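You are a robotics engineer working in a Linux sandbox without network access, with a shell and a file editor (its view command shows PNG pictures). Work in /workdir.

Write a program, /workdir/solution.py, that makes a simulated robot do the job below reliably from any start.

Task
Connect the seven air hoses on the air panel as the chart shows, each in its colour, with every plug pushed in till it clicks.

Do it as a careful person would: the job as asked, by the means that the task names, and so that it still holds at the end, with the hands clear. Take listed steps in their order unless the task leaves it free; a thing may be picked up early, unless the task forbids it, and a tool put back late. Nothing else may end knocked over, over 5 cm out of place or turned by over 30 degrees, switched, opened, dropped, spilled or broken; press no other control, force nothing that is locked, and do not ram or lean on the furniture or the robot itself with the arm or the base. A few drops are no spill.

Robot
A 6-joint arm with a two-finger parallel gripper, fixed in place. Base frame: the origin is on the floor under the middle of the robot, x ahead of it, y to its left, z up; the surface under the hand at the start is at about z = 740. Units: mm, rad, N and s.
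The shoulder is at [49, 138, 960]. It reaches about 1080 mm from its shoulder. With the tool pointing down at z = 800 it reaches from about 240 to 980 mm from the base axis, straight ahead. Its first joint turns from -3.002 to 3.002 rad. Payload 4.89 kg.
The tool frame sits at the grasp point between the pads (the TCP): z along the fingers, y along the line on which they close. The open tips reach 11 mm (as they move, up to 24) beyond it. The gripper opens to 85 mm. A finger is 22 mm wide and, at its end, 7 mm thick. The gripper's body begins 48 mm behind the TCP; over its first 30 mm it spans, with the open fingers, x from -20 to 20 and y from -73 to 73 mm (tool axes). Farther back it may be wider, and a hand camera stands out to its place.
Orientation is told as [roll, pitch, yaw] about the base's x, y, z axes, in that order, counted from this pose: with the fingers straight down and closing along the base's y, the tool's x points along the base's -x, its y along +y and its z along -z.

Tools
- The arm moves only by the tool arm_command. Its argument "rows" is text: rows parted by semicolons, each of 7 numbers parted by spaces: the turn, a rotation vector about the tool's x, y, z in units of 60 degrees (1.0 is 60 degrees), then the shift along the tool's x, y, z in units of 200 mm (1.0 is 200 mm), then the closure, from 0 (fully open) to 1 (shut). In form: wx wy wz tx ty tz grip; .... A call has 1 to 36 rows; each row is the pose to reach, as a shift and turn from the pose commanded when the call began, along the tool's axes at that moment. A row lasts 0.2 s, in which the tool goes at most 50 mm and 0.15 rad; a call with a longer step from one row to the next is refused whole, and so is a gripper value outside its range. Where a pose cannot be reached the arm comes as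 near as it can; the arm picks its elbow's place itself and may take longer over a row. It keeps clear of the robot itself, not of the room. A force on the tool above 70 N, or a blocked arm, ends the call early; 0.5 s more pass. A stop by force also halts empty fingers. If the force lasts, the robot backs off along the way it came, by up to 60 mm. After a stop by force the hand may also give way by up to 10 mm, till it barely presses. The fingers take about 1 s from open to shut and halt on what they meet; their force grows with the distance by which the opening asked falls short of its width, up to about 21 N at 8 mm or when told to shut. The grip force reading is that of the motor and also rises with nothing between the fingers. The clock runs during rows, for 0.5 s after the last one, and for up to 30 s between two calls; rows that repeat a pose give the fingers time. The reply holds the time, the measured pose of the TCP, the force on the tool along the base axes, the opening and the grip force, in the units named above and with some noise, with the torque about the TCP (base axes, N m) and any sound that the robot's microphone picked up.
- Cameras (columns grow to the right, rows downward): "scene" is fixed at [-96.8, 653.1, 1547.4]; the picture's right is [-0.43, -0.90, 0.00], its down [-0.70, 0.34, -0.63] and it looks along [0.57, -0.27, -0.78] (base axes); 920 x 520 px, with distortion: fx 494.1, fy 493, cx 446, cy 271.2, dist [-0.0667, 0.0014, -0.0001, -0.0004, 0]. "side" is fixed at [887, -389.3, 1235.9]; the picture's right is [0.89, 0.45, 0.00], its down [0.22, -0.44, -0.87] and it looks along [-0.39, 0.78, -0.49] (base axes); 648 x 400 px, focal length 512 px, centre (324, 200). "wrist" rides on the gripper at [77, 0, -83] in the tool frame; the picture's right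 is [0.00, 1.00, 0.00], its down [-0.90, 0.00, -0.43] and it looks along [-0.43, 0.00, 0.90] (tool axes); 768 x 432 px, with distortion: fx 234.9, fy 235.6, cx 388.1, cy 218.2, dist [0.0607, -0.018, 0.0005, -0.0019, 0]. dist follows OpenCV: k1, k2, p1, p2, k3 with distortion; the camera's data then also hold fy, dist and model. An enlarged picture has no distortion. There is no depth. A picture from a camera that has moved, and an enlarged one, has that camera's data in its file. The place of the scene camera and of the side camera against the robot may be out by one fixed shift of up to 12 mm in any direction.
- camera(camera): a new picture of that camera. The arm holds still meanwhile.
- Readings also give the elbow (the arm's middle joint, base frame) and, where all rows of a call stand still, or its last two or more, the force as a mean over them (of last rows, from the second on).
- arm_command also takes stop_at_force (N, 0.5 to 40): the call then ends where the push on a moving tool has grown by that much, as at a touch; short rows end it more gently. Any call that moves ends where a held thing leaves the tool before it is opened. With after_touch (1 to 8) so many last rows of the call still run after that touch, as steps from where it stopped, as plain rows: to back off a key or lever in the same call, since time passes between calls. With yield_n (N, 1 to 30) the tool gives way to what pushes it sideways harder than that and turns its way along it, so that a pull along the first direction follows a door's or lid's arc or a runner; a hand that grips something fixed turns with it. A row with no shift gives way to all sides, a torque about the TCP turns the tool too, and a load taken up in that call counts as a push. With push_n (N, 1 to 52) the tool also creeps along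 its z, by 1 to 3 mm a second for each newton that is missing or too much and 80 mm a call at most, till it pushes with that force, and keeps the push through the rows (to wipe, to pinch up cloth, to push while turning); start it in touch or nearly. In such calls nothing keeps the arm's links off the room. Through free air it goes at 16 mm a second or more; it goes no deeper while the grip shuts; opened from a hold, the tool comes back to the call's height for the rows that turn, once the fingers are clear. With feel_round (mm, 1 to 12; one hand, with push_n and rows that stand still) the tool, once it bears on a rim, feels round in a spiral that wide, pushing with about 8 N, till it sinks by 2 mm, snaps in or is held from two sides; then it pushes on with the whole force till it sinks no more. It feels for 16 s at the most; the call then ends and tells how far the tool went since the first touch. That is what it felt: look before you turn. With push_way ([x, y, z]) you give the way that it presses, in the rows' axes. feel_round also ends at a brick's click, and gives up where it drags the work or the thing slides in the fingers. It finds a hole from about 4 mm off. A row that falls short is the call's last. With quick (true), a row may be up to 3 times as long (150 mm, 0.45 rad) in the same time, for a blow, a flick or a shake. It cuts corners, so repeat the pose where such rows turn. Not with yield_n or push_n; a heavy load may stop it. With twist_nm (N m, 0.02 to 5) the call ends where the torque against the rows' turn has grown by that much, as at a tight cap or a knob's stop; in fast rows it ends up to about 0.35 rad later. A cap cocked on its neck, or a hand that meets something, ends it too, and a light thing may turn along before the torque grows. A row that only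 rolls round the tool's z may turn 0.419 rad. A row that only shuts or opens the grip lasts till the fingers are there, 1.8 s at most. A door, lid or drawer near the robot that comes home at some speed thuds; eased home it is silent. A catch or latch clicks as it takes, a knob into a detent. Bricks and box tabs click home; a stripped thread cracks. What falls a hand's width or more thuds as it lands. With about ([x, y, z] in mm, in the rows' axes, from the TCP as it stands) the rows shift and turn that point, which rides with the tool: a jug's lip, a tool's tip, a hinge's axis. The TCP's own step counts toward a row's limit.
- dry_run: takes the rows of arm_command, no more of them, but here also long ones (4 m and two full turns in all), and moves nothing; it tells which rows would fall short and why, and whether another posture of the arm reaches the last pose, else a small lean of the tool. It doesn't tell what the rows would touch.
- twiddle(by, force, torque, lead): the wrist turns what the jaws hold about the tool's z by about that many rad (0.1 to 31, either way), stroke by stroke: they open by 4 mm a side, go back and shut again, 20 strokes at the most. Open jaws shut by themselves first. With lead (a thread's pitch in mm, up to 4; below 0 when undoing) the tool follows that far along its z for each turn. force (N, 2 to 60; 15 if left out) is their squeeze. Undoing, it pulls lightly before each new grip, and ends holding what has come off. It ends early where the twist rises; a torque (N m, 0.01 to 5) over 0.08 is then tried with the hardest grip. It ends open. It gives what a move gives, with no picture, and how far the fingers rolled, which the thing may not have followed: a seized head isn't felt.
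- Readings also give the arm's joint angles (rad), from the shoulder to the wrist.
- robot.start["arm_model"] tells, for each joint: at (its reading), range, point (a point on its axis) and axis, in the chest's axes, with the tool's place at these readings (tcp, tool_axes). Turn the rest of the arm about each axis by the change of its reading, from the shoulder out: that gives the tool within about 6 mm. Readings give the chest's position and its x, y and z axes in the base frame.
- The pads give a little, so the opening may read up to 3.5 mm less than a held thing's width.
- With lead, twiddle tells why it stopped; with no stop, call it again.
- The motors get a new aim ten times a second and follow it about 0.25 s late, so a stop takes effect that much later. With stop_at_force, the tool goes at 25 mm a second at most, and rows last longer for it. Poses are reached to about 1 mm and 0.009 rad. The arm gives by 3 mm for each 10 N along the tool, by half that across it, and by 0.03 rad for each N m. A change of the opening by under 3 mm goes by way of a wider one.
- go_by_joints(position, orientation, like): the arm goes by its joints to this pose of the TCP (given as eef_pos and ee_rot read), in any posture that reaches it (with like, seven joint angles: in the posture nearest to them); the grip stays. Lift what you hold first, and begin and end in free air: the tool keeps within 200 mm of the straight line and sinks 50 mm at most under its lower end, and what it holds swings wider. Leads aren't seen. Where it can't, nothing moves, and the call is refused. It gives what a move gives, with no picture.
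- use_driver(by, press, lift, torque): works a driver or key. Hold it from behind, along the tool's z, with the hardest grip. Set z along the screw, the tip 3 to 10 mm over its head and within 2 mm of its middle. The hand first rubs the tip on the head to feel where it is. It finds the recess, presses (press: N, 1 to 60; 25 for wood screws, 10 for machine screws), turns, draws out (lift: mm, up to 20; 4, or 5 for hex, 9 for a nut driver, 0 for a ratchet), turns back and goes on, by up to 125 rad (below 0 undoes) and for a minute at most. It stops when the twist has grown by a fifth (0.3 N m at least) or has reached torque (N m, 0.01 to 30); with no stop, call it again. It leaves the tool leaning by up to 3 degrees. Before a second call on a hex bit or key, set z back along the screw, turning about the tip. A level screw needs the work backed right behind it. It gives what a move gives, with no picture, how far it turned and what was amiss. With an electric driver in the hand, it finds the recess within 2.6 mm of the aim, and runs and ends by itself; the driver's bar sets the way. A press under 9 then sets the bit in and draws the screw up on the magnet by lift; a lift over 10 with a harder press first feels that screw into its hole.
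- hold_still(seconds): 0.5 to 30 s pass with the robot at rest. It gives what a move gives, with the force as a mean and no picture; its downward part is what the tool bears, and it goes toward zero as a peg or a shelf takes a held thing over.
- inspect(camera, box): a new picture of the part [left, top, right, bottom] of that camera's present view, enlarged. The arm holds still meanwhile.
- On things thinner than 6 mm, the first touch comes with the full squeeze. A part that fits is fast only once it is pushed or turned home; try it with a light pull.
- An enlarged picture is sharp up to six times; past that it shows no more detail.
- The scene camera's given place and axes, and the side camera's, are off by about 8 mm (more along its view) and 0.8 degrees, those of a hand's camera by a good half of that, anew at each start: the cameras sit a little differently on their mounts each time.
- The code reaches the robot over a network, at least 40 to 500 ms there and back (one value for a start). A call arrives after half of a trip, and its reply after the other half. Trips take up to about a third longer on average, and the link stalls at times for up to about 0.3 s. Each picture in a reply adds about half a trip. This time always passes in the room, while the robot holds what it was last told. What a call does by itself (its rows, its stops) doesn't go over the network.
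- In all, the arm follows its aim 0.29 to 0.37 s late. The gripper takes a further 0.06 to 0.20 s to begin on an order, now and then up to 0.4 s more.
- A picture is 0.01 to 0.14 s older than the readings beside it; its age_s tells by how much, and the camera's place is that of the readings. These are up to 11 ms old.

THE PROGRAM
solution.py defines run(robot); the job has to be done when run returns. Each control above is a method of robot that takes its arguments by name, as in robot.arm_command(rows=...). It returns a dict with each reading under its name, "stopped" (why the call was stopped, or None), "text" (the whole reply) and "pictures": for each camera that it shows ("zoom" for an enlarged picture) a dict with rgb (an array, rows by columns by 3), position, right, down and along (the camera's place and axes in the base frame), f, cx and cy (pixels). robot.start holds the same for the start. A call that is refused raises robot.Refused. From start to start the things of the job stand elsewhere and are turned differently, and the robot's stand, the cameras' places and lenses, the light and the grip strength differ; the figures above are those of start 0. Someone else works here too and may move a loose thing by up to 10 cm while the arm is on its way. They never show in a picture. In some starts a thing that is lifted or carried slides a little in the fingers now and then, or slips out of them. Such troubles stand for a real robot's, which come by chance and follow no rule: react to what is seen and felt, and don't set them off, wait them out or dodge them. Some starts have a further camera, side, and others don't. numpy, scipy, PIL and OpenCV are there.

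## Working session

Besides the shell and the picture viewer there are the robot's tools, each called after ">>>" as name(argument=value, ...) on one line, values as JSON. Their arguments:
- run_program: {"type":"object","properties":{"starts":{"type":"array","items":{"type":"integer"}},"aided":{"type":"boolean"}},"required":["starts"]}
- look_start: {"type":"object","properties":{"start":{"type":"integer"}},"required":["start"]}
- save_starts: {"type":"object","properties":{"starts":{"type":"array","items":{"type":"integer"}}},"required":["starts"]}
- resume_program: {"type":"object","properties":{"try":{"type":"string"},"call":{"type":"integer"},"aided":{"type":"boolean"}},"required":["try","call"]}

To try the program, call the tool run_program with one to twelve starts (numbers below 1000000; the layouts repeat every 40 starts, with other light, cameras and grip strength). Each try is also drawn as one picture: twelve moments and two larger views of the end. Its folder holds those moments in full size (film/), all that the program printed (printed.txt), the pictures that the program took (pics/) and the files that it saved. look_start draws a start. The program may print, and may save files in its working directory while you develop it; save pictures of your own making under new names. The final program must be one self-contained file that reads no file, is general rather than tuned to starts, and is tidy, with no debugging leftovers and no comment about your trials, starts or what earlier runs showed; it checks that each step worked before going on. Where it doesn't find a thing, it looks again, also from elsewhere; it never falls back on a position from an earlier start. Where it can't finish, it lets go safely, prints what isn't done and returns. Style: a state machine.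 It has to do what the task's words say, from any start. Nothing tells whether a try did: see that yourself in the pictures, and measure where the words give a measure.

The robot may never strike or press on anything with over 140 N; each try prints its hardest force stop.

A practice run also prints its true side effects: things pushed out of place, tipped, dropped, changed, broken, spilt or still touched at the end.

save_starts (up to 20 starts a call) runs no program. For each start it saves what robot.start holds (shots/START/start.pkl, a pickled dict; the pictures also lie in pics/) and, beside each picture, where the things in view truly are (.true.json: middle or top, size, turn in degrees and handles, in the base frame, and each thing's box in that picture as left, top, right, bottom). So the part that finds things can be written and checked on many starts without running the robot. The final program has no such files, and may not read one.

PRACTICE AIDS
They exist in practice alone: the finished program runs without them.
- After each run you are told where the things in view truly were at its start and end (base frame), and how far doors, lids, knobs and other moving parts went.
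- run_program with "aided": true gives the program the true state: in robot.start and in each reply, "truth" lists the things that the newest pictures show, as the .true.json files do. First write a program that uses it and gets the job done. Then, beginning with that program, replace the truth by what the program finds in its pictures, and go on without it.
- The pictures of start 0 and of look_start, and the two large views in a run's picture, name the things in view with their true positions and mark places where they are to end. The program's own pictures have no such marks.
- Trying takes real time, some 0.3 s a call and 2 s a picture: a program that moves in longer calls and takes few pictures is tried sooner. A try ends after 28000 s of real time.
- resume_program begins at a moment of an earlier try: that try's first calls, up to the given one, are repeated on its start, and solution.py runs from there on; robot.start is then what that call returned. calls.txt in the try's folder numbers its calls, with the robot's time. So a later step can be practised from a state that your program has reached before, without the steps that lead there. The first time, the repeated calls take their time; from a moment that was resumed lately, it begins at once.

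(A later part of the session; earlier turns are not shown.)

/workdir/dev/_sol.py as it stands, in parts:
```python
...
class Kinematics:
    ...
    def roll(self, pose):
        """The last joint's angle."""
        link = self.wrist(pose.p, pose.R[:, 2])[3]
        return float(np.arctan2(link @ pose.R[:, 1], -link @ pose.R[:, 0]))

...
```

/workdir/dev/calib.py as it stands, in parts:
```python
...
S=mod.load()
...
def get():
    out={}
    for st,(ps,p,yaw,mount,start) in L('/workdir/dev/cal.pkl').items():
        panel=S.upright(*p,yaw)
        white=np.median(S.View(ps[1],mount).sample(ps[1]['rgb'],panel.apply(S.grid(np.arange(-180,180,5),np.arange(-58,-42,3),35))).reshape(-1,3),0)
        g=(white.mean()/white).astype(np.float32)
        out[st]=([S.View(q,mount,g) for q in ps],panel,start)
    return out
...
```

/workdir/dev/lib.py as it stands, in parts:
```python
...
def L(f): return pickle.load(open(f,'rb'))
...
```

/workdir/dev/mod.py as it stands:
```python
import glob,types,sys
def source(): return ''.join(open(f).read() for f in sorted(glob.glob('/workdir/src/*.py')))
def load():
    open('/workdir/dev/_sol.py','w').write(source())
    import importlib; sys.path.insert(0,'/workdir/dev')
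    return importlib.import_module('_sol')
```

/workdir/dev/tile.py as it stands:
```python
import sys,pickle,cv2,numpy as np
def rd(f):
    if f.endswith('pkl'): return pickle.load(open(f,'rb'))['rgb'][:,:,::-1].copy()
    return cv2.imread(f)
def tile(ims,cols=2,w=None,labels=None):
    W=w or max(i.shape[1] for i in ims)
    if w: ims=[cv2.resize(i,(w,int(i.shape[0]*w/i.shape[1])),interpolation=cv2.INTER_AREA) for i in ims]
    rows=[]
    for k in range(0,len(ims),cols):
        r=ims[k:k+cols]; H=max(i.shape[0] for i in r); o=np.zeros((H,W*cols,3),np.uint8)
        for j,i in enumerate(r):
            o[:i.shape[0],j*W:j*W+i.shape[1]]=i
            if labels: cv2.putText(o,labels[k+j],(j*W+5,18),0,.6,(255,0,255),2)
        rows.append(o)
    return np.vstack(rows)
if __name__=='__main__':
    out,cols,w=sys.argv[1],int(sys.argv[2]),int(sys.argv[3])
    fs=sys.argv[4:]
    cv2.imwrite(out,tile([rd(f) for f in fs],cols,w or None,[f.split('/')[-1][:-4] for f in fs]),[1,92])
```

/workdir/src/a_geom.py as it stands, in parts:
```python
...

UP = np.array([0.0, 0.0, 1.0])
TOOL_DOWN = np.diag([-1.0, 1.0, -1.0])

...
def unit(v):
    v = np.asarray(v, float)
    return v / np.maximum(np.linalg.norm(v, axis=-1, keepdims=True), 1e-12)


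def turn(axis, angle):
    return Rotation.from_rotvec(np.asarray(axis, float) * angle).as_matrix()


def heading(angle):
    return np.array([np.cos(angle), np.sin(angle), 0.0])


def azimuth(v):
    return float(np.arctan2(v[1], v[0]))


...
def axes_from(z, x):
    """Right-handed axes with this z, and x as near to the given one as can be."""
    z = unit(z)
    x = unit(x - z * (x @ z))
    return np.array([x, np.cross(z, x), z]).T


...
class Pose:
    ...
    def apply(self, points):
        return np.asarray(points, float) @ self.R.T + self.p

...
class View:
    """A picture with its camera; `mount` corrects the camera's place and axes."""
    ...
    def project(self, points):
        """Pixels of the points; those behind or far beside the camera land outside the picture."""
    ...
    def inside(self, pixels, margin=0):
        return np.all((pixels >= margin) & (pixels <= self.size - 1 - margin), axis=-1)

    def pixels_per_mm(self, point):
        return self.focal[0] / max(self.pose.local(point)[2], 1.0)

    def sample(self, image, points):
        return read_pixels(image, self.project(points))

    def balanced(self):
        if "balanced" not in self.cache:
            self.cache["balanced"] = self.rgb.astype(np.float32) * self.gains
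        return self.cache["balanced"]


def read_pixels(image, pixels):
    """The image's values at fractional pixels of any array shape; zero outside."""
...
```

View /workdir/view/a.png

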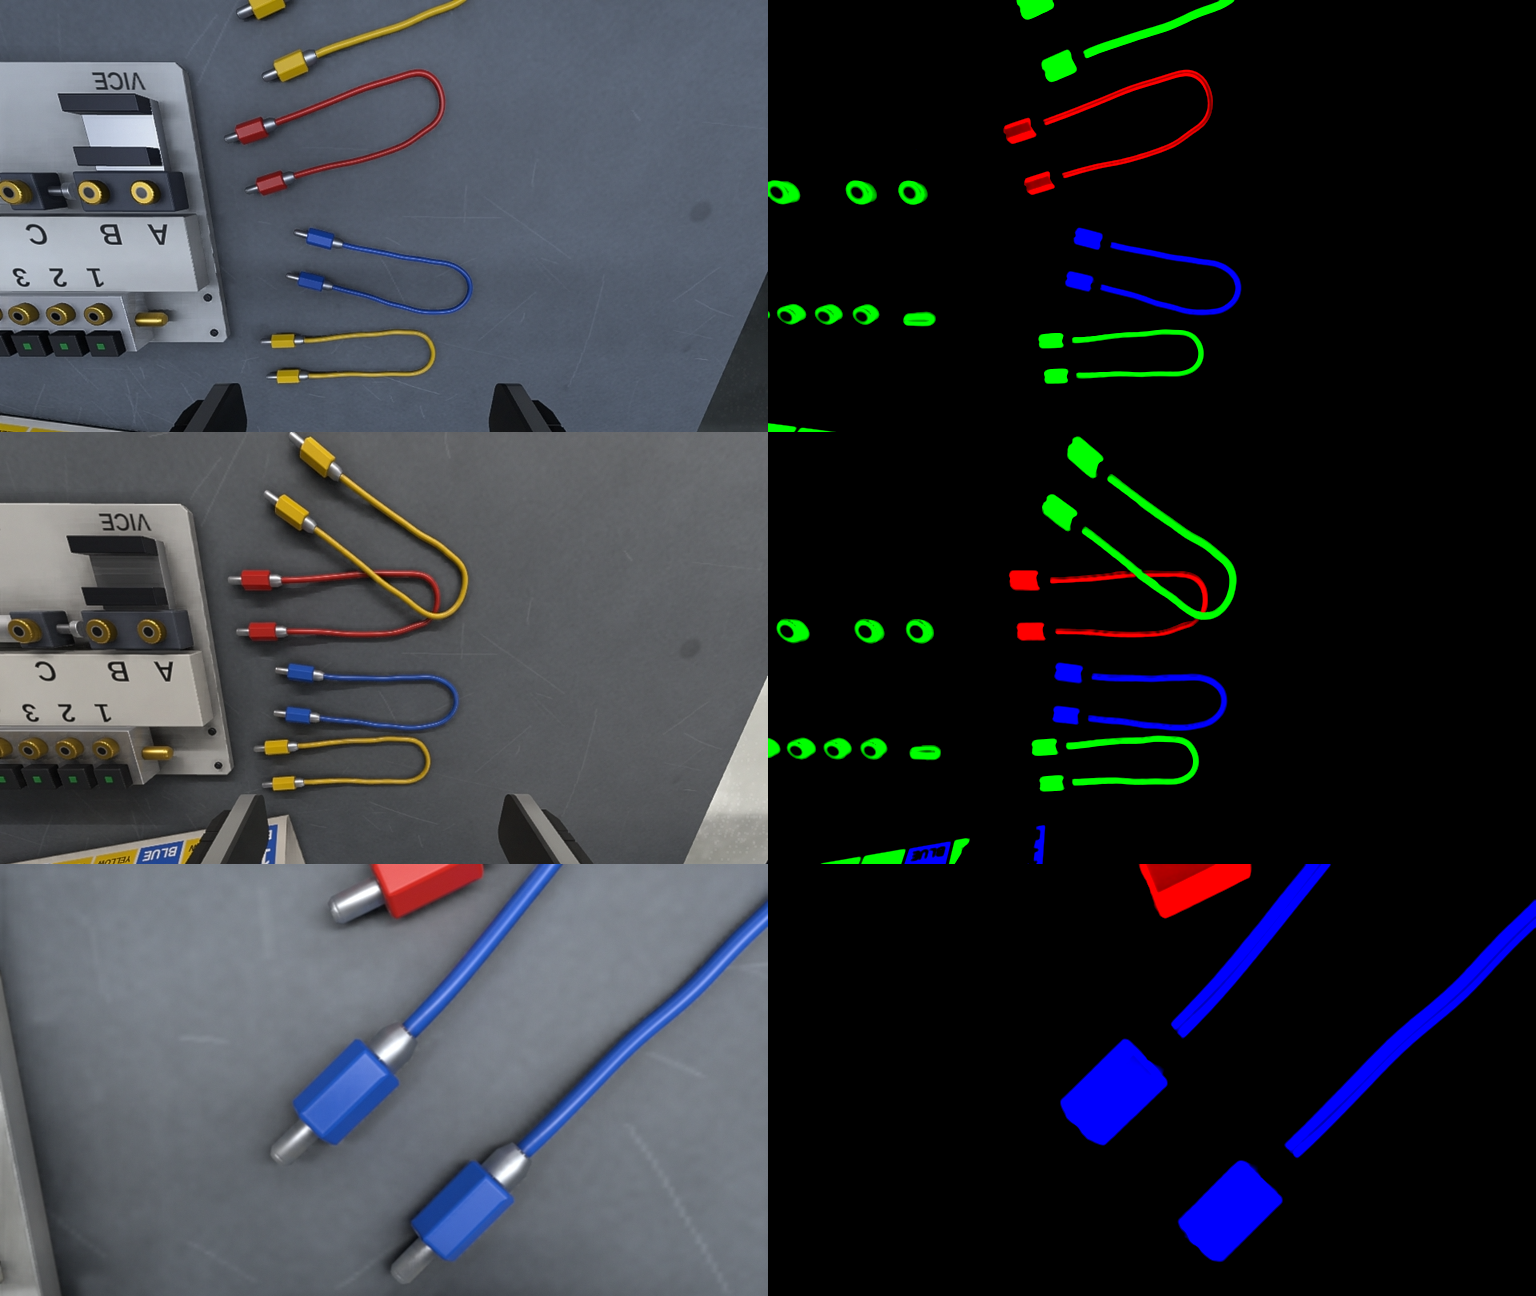

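```bash
cd /workdir && tail -45 runs/007_start0/solution.py; cat runs/007_start0/printed.txt | cut -c1-170 | tail -70; python3 dev/tile.py view/a.png 2 768 runs/007_start0/pics/{027,034,116,129}_zoom.png
```

```text
    r=a.go(tcp+EZ*20); r=a.go(tcp,step=5)
    r=a.go(g=1); r=a.go(g=1)
    p,Rm=pose(r); ch=Rm.T@(c-p); nh=Rm.T@n
    print('in hand',ch,nh)
    a.snap(box=(324,225,452,297));a.snap(box=(290,200,490,400))
    def put(c,lean):
        lean=unit(lean); y=np.cross(lean,EZ)
        A=np.array([nh,unit(np.cross(nh,[0,1,0])),np.cross(nh,unit(np.cross(nh,[0,1,0])))]).T
        B=np.array([-EZ,-lean,np.cross(-EZ,-lean)]).T
        R=B@A.T
        assert R[:,2]@lean<0
        return c-R@ch,R
    a.go(a.p+EZ*150)
    a.go(*put(np.array([430,580,1080.]),U))
    T=O+U*45-V*178
    a.go(*put(O-U*200-V*200+EZ*1080,U-V),step=30)
    a.go(*put(T+V*20-U*10+EZ*1080,-V),step=30); a.go();a.go()
    zoom_at(a,'side',T+EZ*880,450)
    S=SOCK['C']
    a.go(*put(T+V*10-U*20+EZ*1010,-V),step=15)
    zoom_at(a,'side',T+EZ*880,450)
    a.go(*put(T-U*120+EZ*930,-V),step=15)
    zoom_at(a,'side',T+EZ*830,350)
    a.go(*put(S+EZ*50,-V),step=15)
    zoom_at(a,'side',T+EZ*830,350);zoom_at(a,'scene',T+EZ*830,350)
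    a.snap(box=(290,160,490,400))
    for off in (U*4,U*2.5,U*1.5,V*4,V*2.5,V*1.5,-V*2.5,-V*1.5,U*0):
        p,R=put(S+off+EZ*32,-V)
        r=a.go(p,R,step=5); r=a.go()
        pm,Rm=pose(r); a.go(a.p+(S+off+EZ*32)-(pm+Rm@ch)); r=a.go()
        pm,Rm=pose(r); d=pm+Rm@ch-S; print('off',off@U,off@V,'start',np.round([d@U,d@V,d[2]],2))
        r=a.go(a.p-EZ*16,step=2,stop_at_force=4)
        pm,Rm=pose(r); d=pm+Rm@ch-S; print('   end',np.round([d@U,d@V,d[2]],2))
        a.snap(box=(324,215,452,287))
        if not off.any(): break
        a.go(a.p+EZ*(32-d[2]),step=5)
    for k in range(12):
        r=a.go(a.p-EZ*1.5); pm,Rm=pose(r); d=pm+Rm@ch-S; print('   push',np.round([d@U,d@V,d[2]],2))
        if r['wrist_force'][2]>30: break
    a.snap(box=(324,215,452,287))
    for k in range(14):
        r=a.go(a.p+EZ*1.5); pm,Rm=pose(r); d=pm+Rm@ch-S; print('   pull',np.round([d@U,d@V,d[2]],2))
        if r['wrist_force'][2]<-5: break
    a.go(g=1-28/85); a.go(a.p-a.R[:,2]*60+EZ*20,step=15); a.go(a.p+EZ*150)
    a.snap(); zoom_at(a,'side',T+EZ*800,300);zoom_at(a,'scene',T+EZ*800,300)
cmd 1 real 1.2 clock 67.8 err [ 0.3 -0.3  0.8] [-0.002  0.     0.005] F [0.4, 0.5, -0.6] gap 16.1  []
cmd 1 real 1.0 clock 68.8 err [ 0.3 -0.2  1. ] [-0.002  0.     0.005] F [0.7, -0.6, 0.0] gap 16.1  ['mean force: [0.03, 0.32, -0.06]']
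cmd 1 real 1.2 clock 69.8 err [0.1 1.  1.1] [-0.002  0.     0.005] F [0.3, -0.2, 0.1] gap 16.1  []
cmd 1 real 0.9 clock 70.8 err [0.1 0.9 1. ] [-0.002  0.     0.005] F [0.0, -0.5, 0.0] gap 16.1  ['mean force: [-0.06, -0.11, -0.06]']
off 7.633021725279048e-17 1.5 start [-0.91  2.14 31.97]
cmd 8 real 3.9 clock 72.8 err [0. 0. 0.] [0. 0. 0.] F [-0.7, -1.3, -2.8] gap 16.1 stopped in row 7: the force on []
   end [ 0.08  1.56 22.85]
cmd 2 real 1.8 clock 74.1 err [-0.8  0.5  1.1] [ 0.001 -0.001  0.   ] F [-0.7, -1.1, 0.0] gap 16.1  []
cmd 1 real 1.3 clock 75.1 err [-0.5 -0.1  1. ] [-0.002  0.     0.005] F [-0.2, 0.2, -0.4] gap 16.1  []
cmd 1 real 0.9 clock 76.0 err [-0.5 -0.   1. ] [-0.002  0.     0.005] F [-0.7, 0.3, -0.6] gap 16.1  ['mean force: [0.25, 0.21, -0.14]']
cmd 1 real 2.2 clock 77.0 err [-1.3 -0.1  0.8] [-0.002  0.     0.005] F [1.0, 0.1, -0.8] gap 16.1  []
cmd 1 real 1.1 clock 78.0 err [-1.3 -0.1  0.7] [-0.002  0.     0.005] F [0.4, -0.4, -1.4] gap 16.1  ['mean force: [-0.26, -0.12, -0.4]']
off -2.2745348365894824e-17 -2.5 start [-0.5  -3.09 31.67]
cmd 8 real 2.4 clock 79.7 err [0. 0. 0.] [0. 0. 0.] F [0.3, 0.0, 0.6] gap 16.1 stopped in row 5: the force on []
   end [-1.54 -2.46 27.99]
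cmd 1 real 1.4 clock 81.0 err [ 0.1 -0.3 -0.2] [-0.004  0.011 -0.   ] F [0.3, -0.9, 0.1] gap 16.1  []
cmd 1 real 1.4 clock 81.9 err [ 0.3 -0.5 -0.2] [0.002 0.006 0.005] F [-0.4, 0.0, 0.0] gap 16.1  []
cmd 1 real 1.9 clock 82.9 err [ 0.3 -0.6 -0.3] [0.002 0.006 0.003] F [-0.1, -1.0, -0.4] gap 16.1  ['mean force: [-0.19, -0.04, -0.39]']
cmd 1 real 1.4 clock 83.8 err [ 0.8 -0.3  0.4] [0.002 0.006 0.003] F [-1.1, -0.2, 0.3] gap 16.1  []
cmd 1 real 0.9 clock 84.8 err [ 0.8 -0.3  0.5] [0.002 0.006 0.003] F [0.5, -0.4, -0.2] gap 16.1  ['mean force: [-0.14, -0.02, -0.38]']
off -7.633021725279048e-17 -1.5 start [ 0.09 -0.92 32.75]
cmd 8 real 2.3 clock 86.5 err [0. 0. 0.] [0. 0. 0.] F [1.2, -0.1, 2.1] gap 16.1 stopped in row 5: the force on []
   end [ 0.23 -1.17 28.09]
cmd 1 real 1.3 clock 87.7 err [ 0.   0.  -0.5] [-0.001  0.001 -0.   ] F [0.4, -0.5, 0.4] gap 16.1  []
cmd 1 real 2.4 clock 88.7 err [-0.3  0.  -0.4] [-0.008  0.004 -0.002] F [-0.3, 0.0, 0.0] gap 16.1  []
cmd 1 real 1.0 clock 89.6 err [-0.3 -0.2 -0.6] [-0.007  0.003 -0.005] F [0.0, 0.3, 0.1] gap 16.1  ['mean force: [0.31, -0.02, -0.39]']
cmd 1 real 1.3 clock 90.6 err [-0.5 -0.5 -0.5] [-0.007  0.004 -0.004] F [0.7, 0.1, -0.9] gap 16.1  []
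cmd 1 real 0.9 clock 91.6 err [-0.4 -0.5 -0.4] [-0.007  0.003 -0.005] F [0.4, -0.6, -0.3] gap 16.1  ['mean force: [-0.08, 0.19, -0.26]']
off 0.0 0.0 start [ 0.16 -0.33 32.16]
cmd 8 real 2.1 clock 93.2 err [0. 0. 0.] [0. 0. 0.] F [0.1, -0.3, 0.4] gap 16.1 stopped in row 5: the force on []
   end [ 0.16 -0.35 27.42]
cmd 1 real 1.5 clock 94.5 err [0.2 0.3 0.4] [ 0.003 -0.003  0.002] F [-0.1, 1.2, 0.6] gap 16.1  []
   push [ 0.05  0.05 26.41]
cmd 1 real 1.5 clock 95.5 err [0.2 0.3 0.3] [ 0.003 -0.003  0.002] F [0.7, 0.9, 2.1] gap 16.1  []
   push [ 0.05  0.05 24.81]
cmd 1 real 1.2 clock 96.5 err [0.3 0.5 1. ] [ 0.004 -0.004  0.002] F [0.8, -0.2, 3.4] gap 16.1  []
   push [-2.000e-02  2.900e-01  2.405e+01]
cmd 1 real 1.2 clock 97.4 err [0.3 0.5 1.1] [ 0.004 -0.004  0.002] F [0.7, 0.4, 3.5] gap 16.1  []
   push [-2.000e-02  2.900e-01  2.265e+01]
cmd 1 real 1.4 clock 98.4 err [0.3 0.2 1.4] [ 0.004 -0.004  0.002] F [-0.6, 0.8, 4.2] gap 16.1  []
   push [ 0.19  0.08 21.45]
cmd 1 real 2.1 clock 99.4 err [0.1 0.3 2.1] [ 0.005 -0.005  0.002] F [0.1, -0.3, 6.7] gap 16.1  []
   push [-2.000e-02  2.000e-02  2.067e+01]
cmd 1 real 1.0 clock 100.3 err [0.2 0.3 2.8] [ 0.008 -0.008  0.002] F [-0.2, 1.5, 8.6] gap 16.1  []
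   push [ 0.05  0.14 19.95]
cmd 1 real 1.2 clock 101.3 err [0.  0.1 3.6] [ 0.009 -0.009  0.002] F [-0.7, 0.5, 11.3] gap 16.1  []
   push [ 0.05 -0.12 19.29]
cmd 1 real 1.3 clock 102.3 err [0.3 0.5 3. ] [ 0.009 -0.009  0.002] F [0.6, 1.5, 10.8] gap 16.1  []
   push [-0.02  0.38 17.19]
cmd 1 real 1.3 clock 103.2 err [-0.1  0.3  2.9] [ 0.008 -0.008  0.002] F [0.0, 0.3, 10.0] gap 16.1  ['heard: snap']
   push [-0.16 -0.07 15.55]
cmd 1 real 1.3 clock 104.2 err [-0.1  0.3  3.9] [ 0.01  -0.01   0.002] F [-0.1, 2.1, 12.1] gap 16.1  []
   push [-0.16 -0.03 15.11]
cmd 1 real 2.3 clock 105.2 err [0.6 0.4 5.2] [ 0.012 -0.013  0.003] F [-0.2, 1.6, 14.6] gap 16.1  []
   push [ 0.25  0.58 14.99]
cmd 1 real 1.1 clock 106.4 err [0.7 0.5 3.7] [ 0.01  -0.01   0.004] F [-0.1, 1.7, 14.1] gap 16.1  []
   pull [ 0.22  0.67 14.91]
cmd 1 real 1.2 clock 107.4 err [0.8 0.6 2.3] [ 0.006 -0.006  0.002] F [-0.3, 1.3, 9.2] gap 16.1  []
   pull [ 0.27  0.75 14.91]
cmd 1 real 1.1 clock 108.4 err [0.9 0.6 0.8] [ 0.007 -0.005  0.003] F [1.3, 3.3, 7.1] gap 16.1  []
   pull [ 0.29  0.82 14.91]
cmd 1 real 1.3 clock 109.3 err [ 1.1  0.5 -0.5] [0.006 0.001 0.005] F [-1.0, 4.9, 0.4] gap 16.1  []
   pull [ 0.43  0.83 15.01]
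cmd 1 real 1.2 clock 110.3 err [ 1.1  0.6 -2. ] [0.003 0.001 0.003] F [1.6, 3.9, -1.8] gap 16.1  []
   pull [ 0.43  0.87 14.96]
cmd 1 real 2.0 clock 111.3 err [ 1.1  0.7 -3.4] [-0.     0.004  0.003] F [2.0, 3.5, -5.1] gap 16.1  []
   pull [ 0.35  0.88 14.96]
cmd 1 real 1.6 clock 113.1 err [ 1.1  0.7 -3.4] [-0.     0.004  0.003] F [0.3, -0.2, 0.8] gap 28.2  ['mean force: [-0.07, -0.01, -0.18]']
cmd 6 real 1.4 clock 115.0 err [ 0.1  0.4 -0.9] [0.001 0.003 0.003] F [-0.1, -0.5, 0.7] gap 28.2  []
cmd 4 real 1.2 clock 116.6 err [-1.4 -0.9  0.1] [0.001 0.003 0.003] F [0.3, 0.1, -0.2] gap 28.2  []
```

View /workdir/view/a.png

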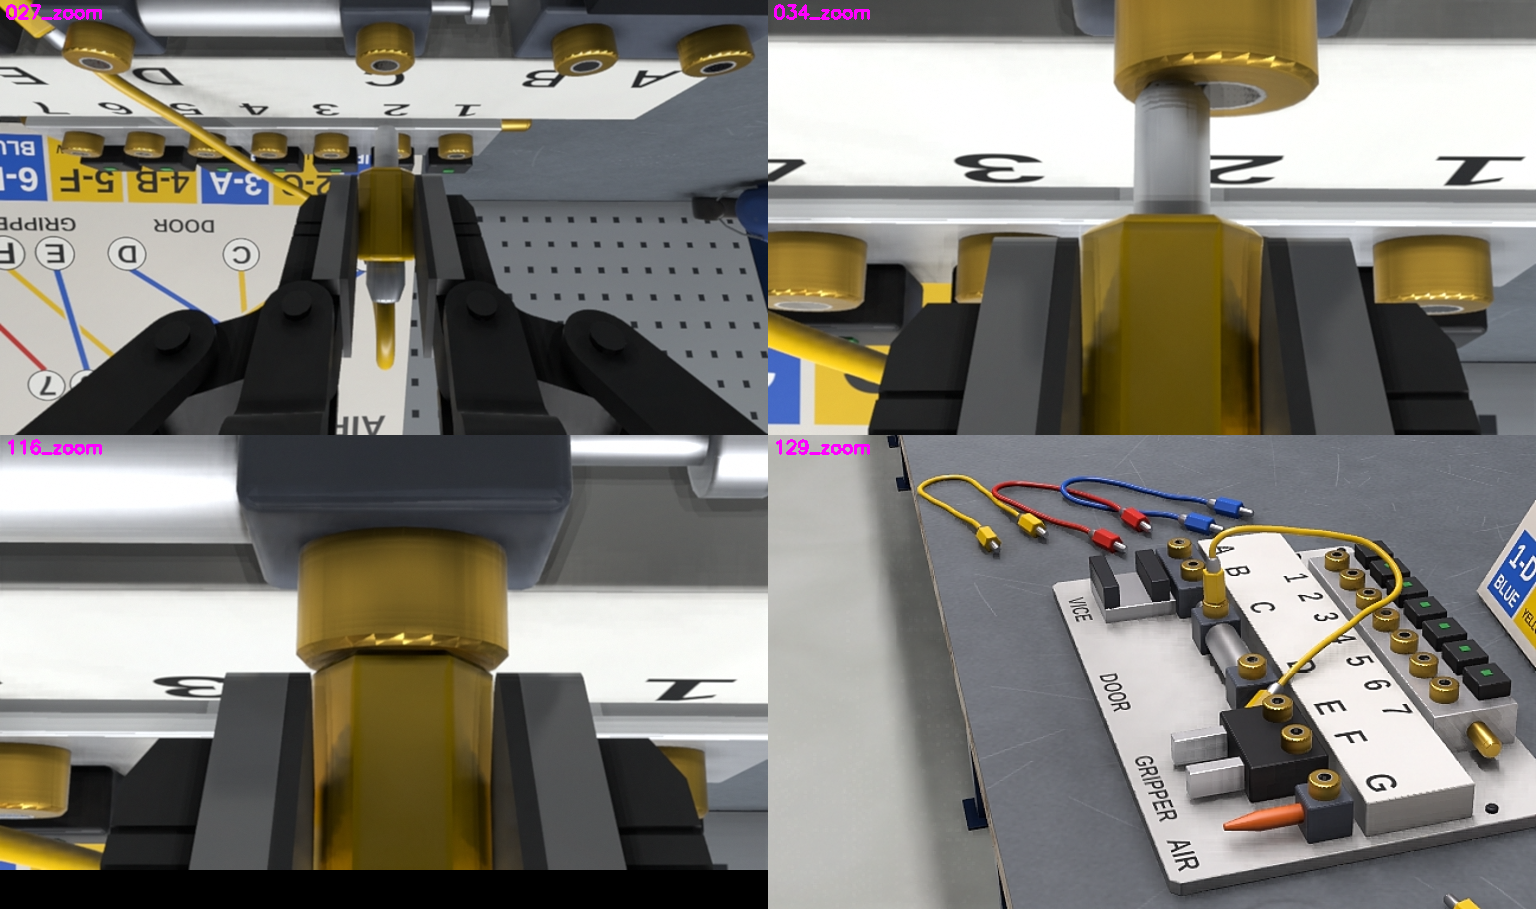

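```bash
cd /workdir && cat > src/d_plugs.py <<'EOF'


# ------------------------------------------------------------------ seeing plugs and hoses

def colour_share(view, colour):
    """For each pixel, how much of it is filled with this hose colour (0 to 1)."""
    if colour not in view.cache:
        r, g, b = np.moveaxis(cv2.GaussianBlur(view.balanced(), (0, 0), 0.7), -1, 0)
        strength, stray, peak = {"blue": (b - r, np.maximum(g - 0.75 * b, 0) * 2, b),
                                 "yellow": ((r + g) / 2 - b, np.maximum(np.abs(g - 0.85 * r) - 0.15 * r, 0) * 3, r),
                                 "red": (r - (g + b) / 2, np.maximum(np.abs(g - b) - 0.08 * r, 0) * 2, r)}[colour]
        near = np.ones((7, 7), np.uint8)
        pure = cv2.dilate(np.clip(((strength - stray) / (peak + 20) - 0.26) / 0.1, 0, 1), near)
        strength = np.maximum(strength - stray, 0)
        view.cache[colour] = pure * np.clip((strength / (cv2.dilate(strength, near) + 1) - 0.3) / 0.4, 0, 1)
    return view.cache[colour]


def plug_pose(middle, nose, roll=0.0):
    """A plug's frame: the middle of its body, z toward its nose, x out of the flat on top."""
    return Pose(np.array(middle, float), axes_from(nose, UP + [1e-6, 0, 0]) @ turn(UP, roll))


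def on_axis(plug, distances):
    return plug.p + np.outer(distances, plug.R[:, 2])


def outline(view, plug):
    """The body's outline in the picture: its corners and each side's outward normal."""
    pixels = view.project(plug.apply(PLUG_CORNERS))
    corners = pixels[cv2.convexHull(pixels.astype(np.float32), returnPoints=False)[:, 0]]
    return corners, unit((np.roll(corners, -1, 0) - corners)[:, ::-1] * [1, -1])


def outside_by(view, plug, pixels):
    corners, normals = outline(view, plug)
    return (pixels @ normals.T - (corners * normals).sum(1)).max(1) / view.pixels_per_mm(plug.p)


def plug_edges(view, colour, plug, reach):
    """Pixels of the coloured edge near the body's outline, and how many places were searched."""
    corners, normals = outline(view, plug)
    scale, closed = view.pixels_per_mm(plug.p), np.r_[corners, corners[:1]]
    along = np.r_[0, np.cumsum(np.linalg.norm(np.diff(closed, axis=0), axis=1))]
    at = (np.arange(72) + 0.5) / 72 * along[-1]
    places = np.c_[np.interp(at, along, closed[:, 0]), np.interp(at, along, closed[:, 1])]
    normals = normals[np.searchsorted(along, at) - 1]
    steel = view.project(on_axis(plug, STEEL[:, 0]))
    free = (np.linalg.norm(places[:, None] - steel, axis=-1) > STEEL[:, 1] * scale).all(1)
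    free &= view.inside(places, reach * scale)
    steps = np.linspace(-1, 1, 25) * max(reach * scale, 2.5)
    profile = read_pixels(colour_share(view, colour), places[:, None] + normals[:, None] * steps[:, None])
    fall = (profile[:, :-1] >= 0.5) & (profile[:, 1:] < 0.5)
    k = np.where(fall, np.abs(steps[:-1]), np.inf).argmin(1)
    before, after = profile[np.arange(72), k], profile[np.arange(72), k + 1]
    offset = steps[k] + (steps[1] - steps[0]) * (before - 0.5) / np.maximum(before - after, 1e-3)
    return (places + normals * offset[:, None])[free & fall.any(1)], max(int(free.sum()), 20)


def fit_plug(views, colour, guess, slack):
    """The plug's pose that suits its outline in all views, and the worst view's match (0 to 1).

    `slack` tells how far the guess may be out along and about the plug's x, y and z.
    """
    def pose(x):
        return Pose(guess.apply(x[:3]), guess.R @ turn(x[3:], 1.0))

    def misfit(x):
        plug = pose(x)
        return np.concatenate([outside_by(v, plug, e) for v, (e, _) in zip(views, edges)] + [x / slack * 0.4])

    x = np.zeros(6)
    for reach in (6.0, 3.5, 1.8, 1.2):
        edges = [plug_edges(view, colour, pose(x), reach) for view in views]
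        x = least_squares(misfit, x, loss="soft_l1", f_scale=reach / 6, x_scale=[1, 1, 1, 0.1, 0.1, 0.2],
                          max_nfev=12, ftol=1e-3).x
    match = min((np.abs(outside_by(v, pose(x), e)) < 0.4 + 0.5 / v.pixels_per_mm(guess.p)).sum() / count
                for v, (e, count) in zip(views, edges))
    return pose(x), float(match)


def hose_behind(view, colour, plug):
    """How clearly a hose leaves the plug's tail, past a steel ferrule, with none at its nose."""
    share = colour_share(view, colour)
    across = unit(np.cross(plug.R[:, 2], plug.p - view.pose.p))
    band = on_axis(plug, [-25, -28, -31, 26, 29, 32])[:, None] + np.outer([-3, -1.5, 0, 1.5, 3], across)
    hose = view.sample(share, band).max(1)
    return float(hose[:3].mean() - 0.5 * hose[3:].mean())
EOF
python3 - <<'EOF'
s=open('/workdir/src/a_geom.py').read()
s=s.replace('''UP = np.array([0.0, 0.0, 1.0])
''','''# A plug: a coloured hexagonal body between a steel nose and a steel ferrule.
BODY_HALF, BODY_RADIUS, NOSE_TIP = 12.0, 7.0, 25.0
PLUG_CORNERS = np.array([[BODY_RADIUS / np.cos(np.pi / 6) * np.cos(a), BODY_RADIUS / np.cos(np.pi / 6) * np.sin(a), s]
                         for a in np.radians(np.arange(30, 390, 60)) for s in (-BODY_HALF, BODY_HALF)])
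STEEL = np.array([(16, 4.3), (19, 4.3), (22, 4.3), (-18, 5.8), (-22, 4.5), (-26, 4), (-31, 4)], float)

UP = np.array([0.0, 0.0, 1.0])
''')
open('/workdir/src/a_geom.py','w').write(s)
EOF
cat > /tmp/a.py <<'EOF'
import sys; sys.path.insert(0,'/workdir/dev')
from calib import *
D=get(); v0=D[0][0][0]; mount=L('dev/cal.pkl')[0][3]
ims=[]
def draw(v,plug,colour):
    im=v.rgb[:,:,::-1].copy()
    for p in S.plug_edges(v,colour,plug,1.5)[0]: cv2.circle(im,tuple((p*16).astype(int)),24,(0,0,255),-1,cv2.LINE_AA,4)
    cv2.polylines(im,[(S.outline(v,plug)[0]*16).astype(np.int32)],True,(0,255,0),1,cv2.LINE_AA,4)
    for p in v.project(S.on_axis(plug,[25,-22])): cv2.circle(im,tuple((p*16).astype(int)),40,(255,0,255),-1,cv2.LINE_AA,4)
    return im[:432]
for f,col,c,yaw in [('004_start0/p012','blue',[314,576,747],0),('004_start0/p012','blue',[319,619,747],0),('005_start0/p001','yellow',[515,648,747],-10),('007_start0/p001','yellow',[515,648,747],-10),('007_start0/p001','yellow',[524,691,747],-10),('007_start0/p000','yellow',[515,648,747],-10)]:
    v=S.View(L(f'runs/{f}.pkl'),mount,v0.gains); t=time.time()
    plug,m=S.fit_plug([v],col,S.plug_pose(c,S.heading(np.radians(yaw))),np.array([100,100,100,1,1,.2]))
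    print(f,plug.p,np.degrees([S.azimuth(plug.R[:,2]),np.arcsin(plug.R[2,2]),np.arcsin(plug.R[2,1])]),m,S.hose_behind(v,col,plug),round(time.time()-t,2))
    ims.append(draw(v,plug,col))
cv2.imwrite('view/a.png',np.vstack([np.hstack(ims[i:i+2]) for i in (0,2,4)]))
EOF
python3 /tmp/a.py
```

```text
004_start0/p012 [311.88 575.37 742.83] [-6.17 -0.74  0.5 ] 1.0 1.0 0.03
004_start0/p012 [316.15 619.58 743.36] [-4.06  2.29 -1.64] 1.0 1.0 0.02
005_start0/p001 [513.26 647.41 741.61] [-10.77   5.81   1.58] 1.0 1.0 0.03
007_start0/p001 [512.25 647.95 746.88] [-13.27   0.09   0.56] 0.7272727272727273 1.0 0.03
007_start0/p001 [520.94 691.64 743.62] [-11.6    1.33   0.13] 1.0 0.6427012085914612 0.03
007_start0/p000 [510.52 648.46 751.46] [-13.88  -4.11  -1.63] 0.8780487804878049 0.0 0.03
```

View /workdir/view/a.png

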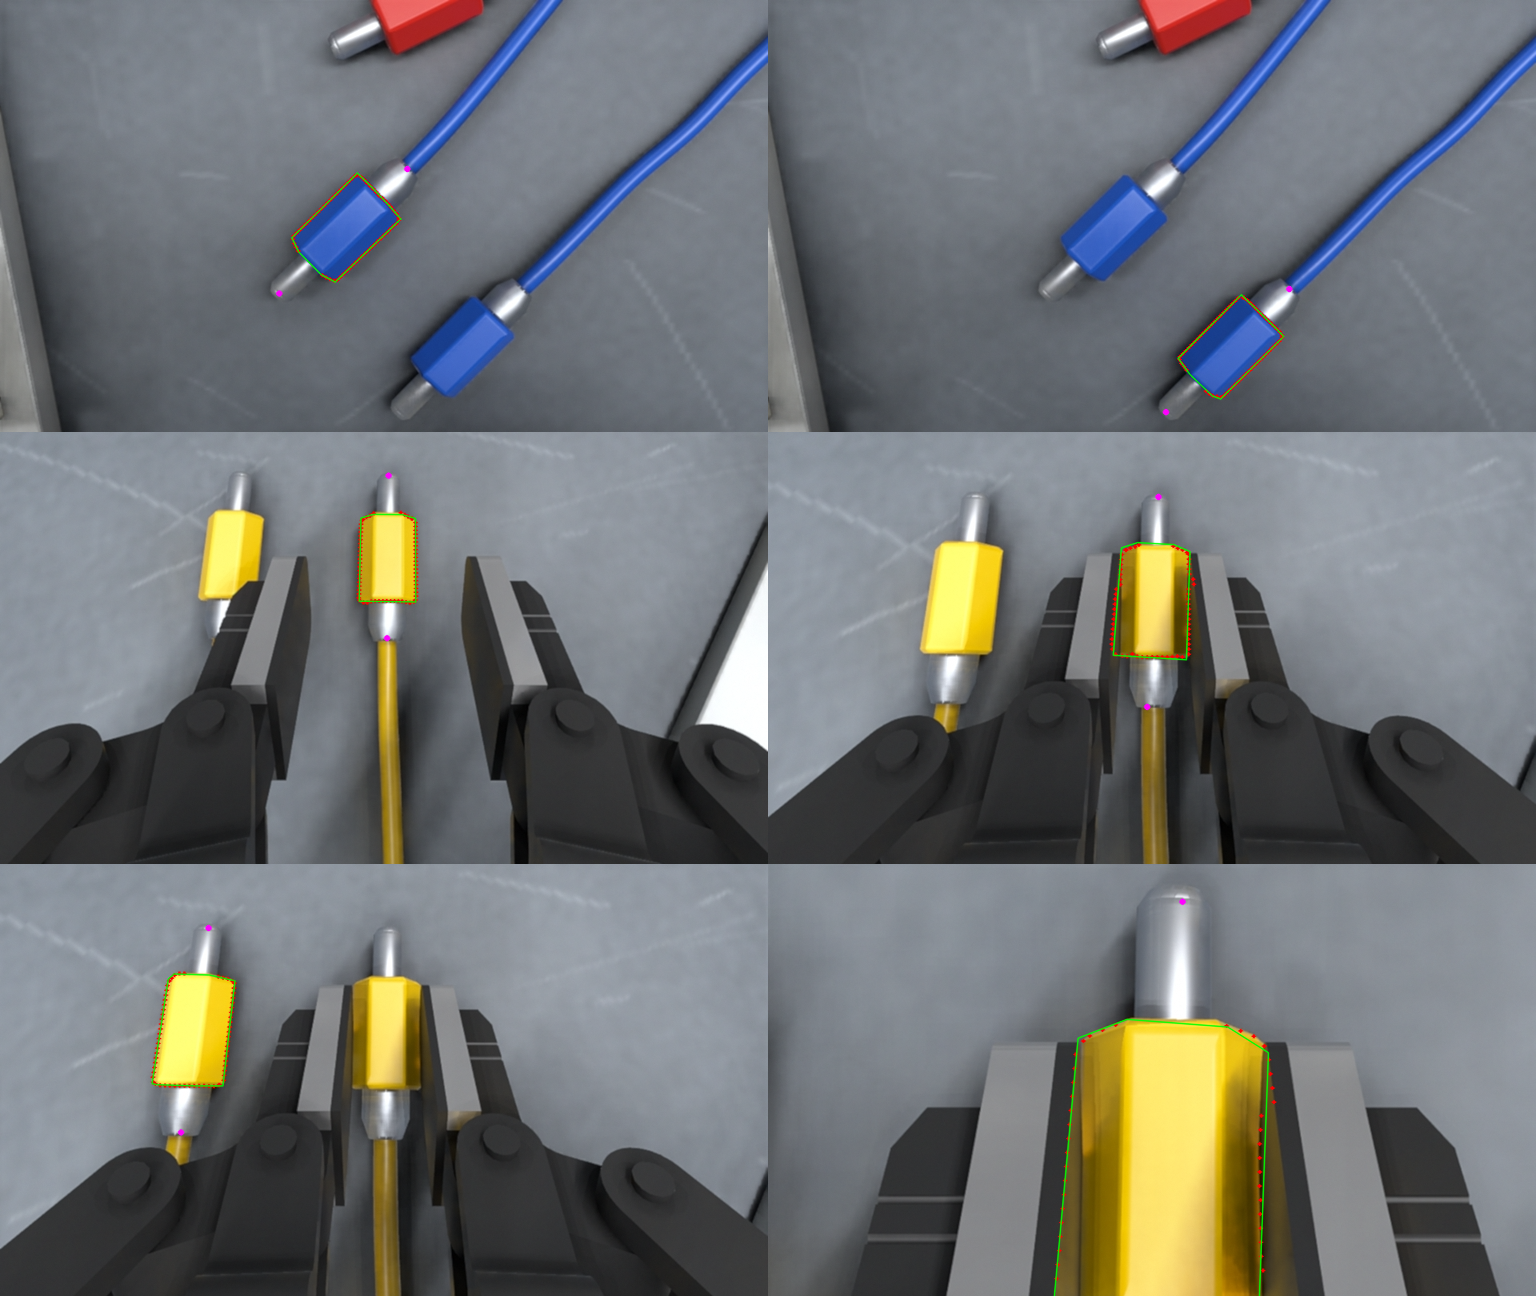

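```bash
cd /workdir && cat > /tmp/a.py <<'EOF'
import sys; sys.path.insert(0,'/workdir/dev')
from calib import *
D=get(); v0=D[0][0][0]; mount=L('dev/cal.pkl')[0][3]
data=[]
for f,col,c,yaw in [('004_start0/p012','blue',[314,576,747],0),('004_start0/p012','blue',[319,619,747],0),('005_start0/p001','yellow',[515,648,747],-10),('007_start0/p001','yellow',[524,691,747],-10),('004_start0/p013','blue',[314,576,747],0),('004_start0/p013','blue',[319,619,747],0)]:
    v=S.View(L(f'runs/{f}.pkl'),mount,v0.gains)
    plug,m=S.fit_plug([v],col,S.plug_pose(c,S.heading(np.radians(yaw))),np.array([.3,100,100,1,.01,.01]))
    data.append((v,plug,S.plug_edges(v,col,plug,1.5)[0]))
def corners(h,r,c,w):
    pts=[]
    for a in np.radians(np.arange(30,390,60)):
        for s in (-1,1):
            pts+= [[r*np.cos(a),r*np.sin(a),s*(h-c)],[(r-c)*np.cos(a),(r-c)*np.sin(a),s*h]]
    return np.array(pts)
for sub in ([0,1,2,3,4,5],[0,1],[2,3],[4,5]):
  for chamfer in (0,1):
    dd=[data[i] for i in sub]
    def f(x):
        S.PLUG_CORNERS=corners(x[0],x[1],x[2]*chamfer+1e-3,0); out=[]
        for i,(v,p,e) in enumerate(dd):
            q=S.plug_pose(np.r_[p.p[:2]+x[3+3*i:5+3*i],747.3],S.heading(S.azimuth(p.R[:,2])+x[5+3*i]))
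            out.append(S.outside_by(v,q,e))
        return np.concatenate(out)
    r=least_squares(f,np.r_[12,8,.5,np.zeros(3*len(dd))],loss='soft_l1',f_scale=.1); print(sub,r.x[:3],np.std(r.fun))
for v,p,e in data[:4]:
    s=np.arange(-30,30,.25); col='blue' if p.p[0]<400 else 'yellow'
    pr=v.sample(S.colour_share(v,col),S.on_axis(p,s)+[0,0,2.5]); print(s[1:][np.diff(pr>.5)])
    t=np.arange(-6,6,.1); print((v.sample(S.colour_share(v,col),S.on_axis(p,[-30])+np.outer(t,p.R[:,1]))>.5).sum()*.1)
EOF
python3 /tmp/a.py
```

```text
[0, 1, 2, 3, 4, 5] [11.64  7.87  1.77] 0.14745134098669366
[0, 1, 2, 3, 4, 5] [11.78  7.87  0.74] 0.13819673998743956
[0, 1] [11.66  7.9  -2.15] 0.08263483141684326
[0, 1] [11.8   7.9   0.72] 0.0565223270789263
[2, 3] [11.43  7.82 -0.68] 0.19729238182093248
[2, 3] [11.73  7.83  0.77] 0.19664160492692606
[4, 5] [11.66  7.9   1.4 ] 0.0726318781228165
[4, 5] [11.78  7.9   0.7 ] 0.0531999996117428
[-22.   -11.75  12.75]
4.800000000000001
[-22.   -12.    12.75]
4.9
[-23.   -12.    12.75]
4.7
[-26.   -22.25 -12.    13.  ]
0.0
```

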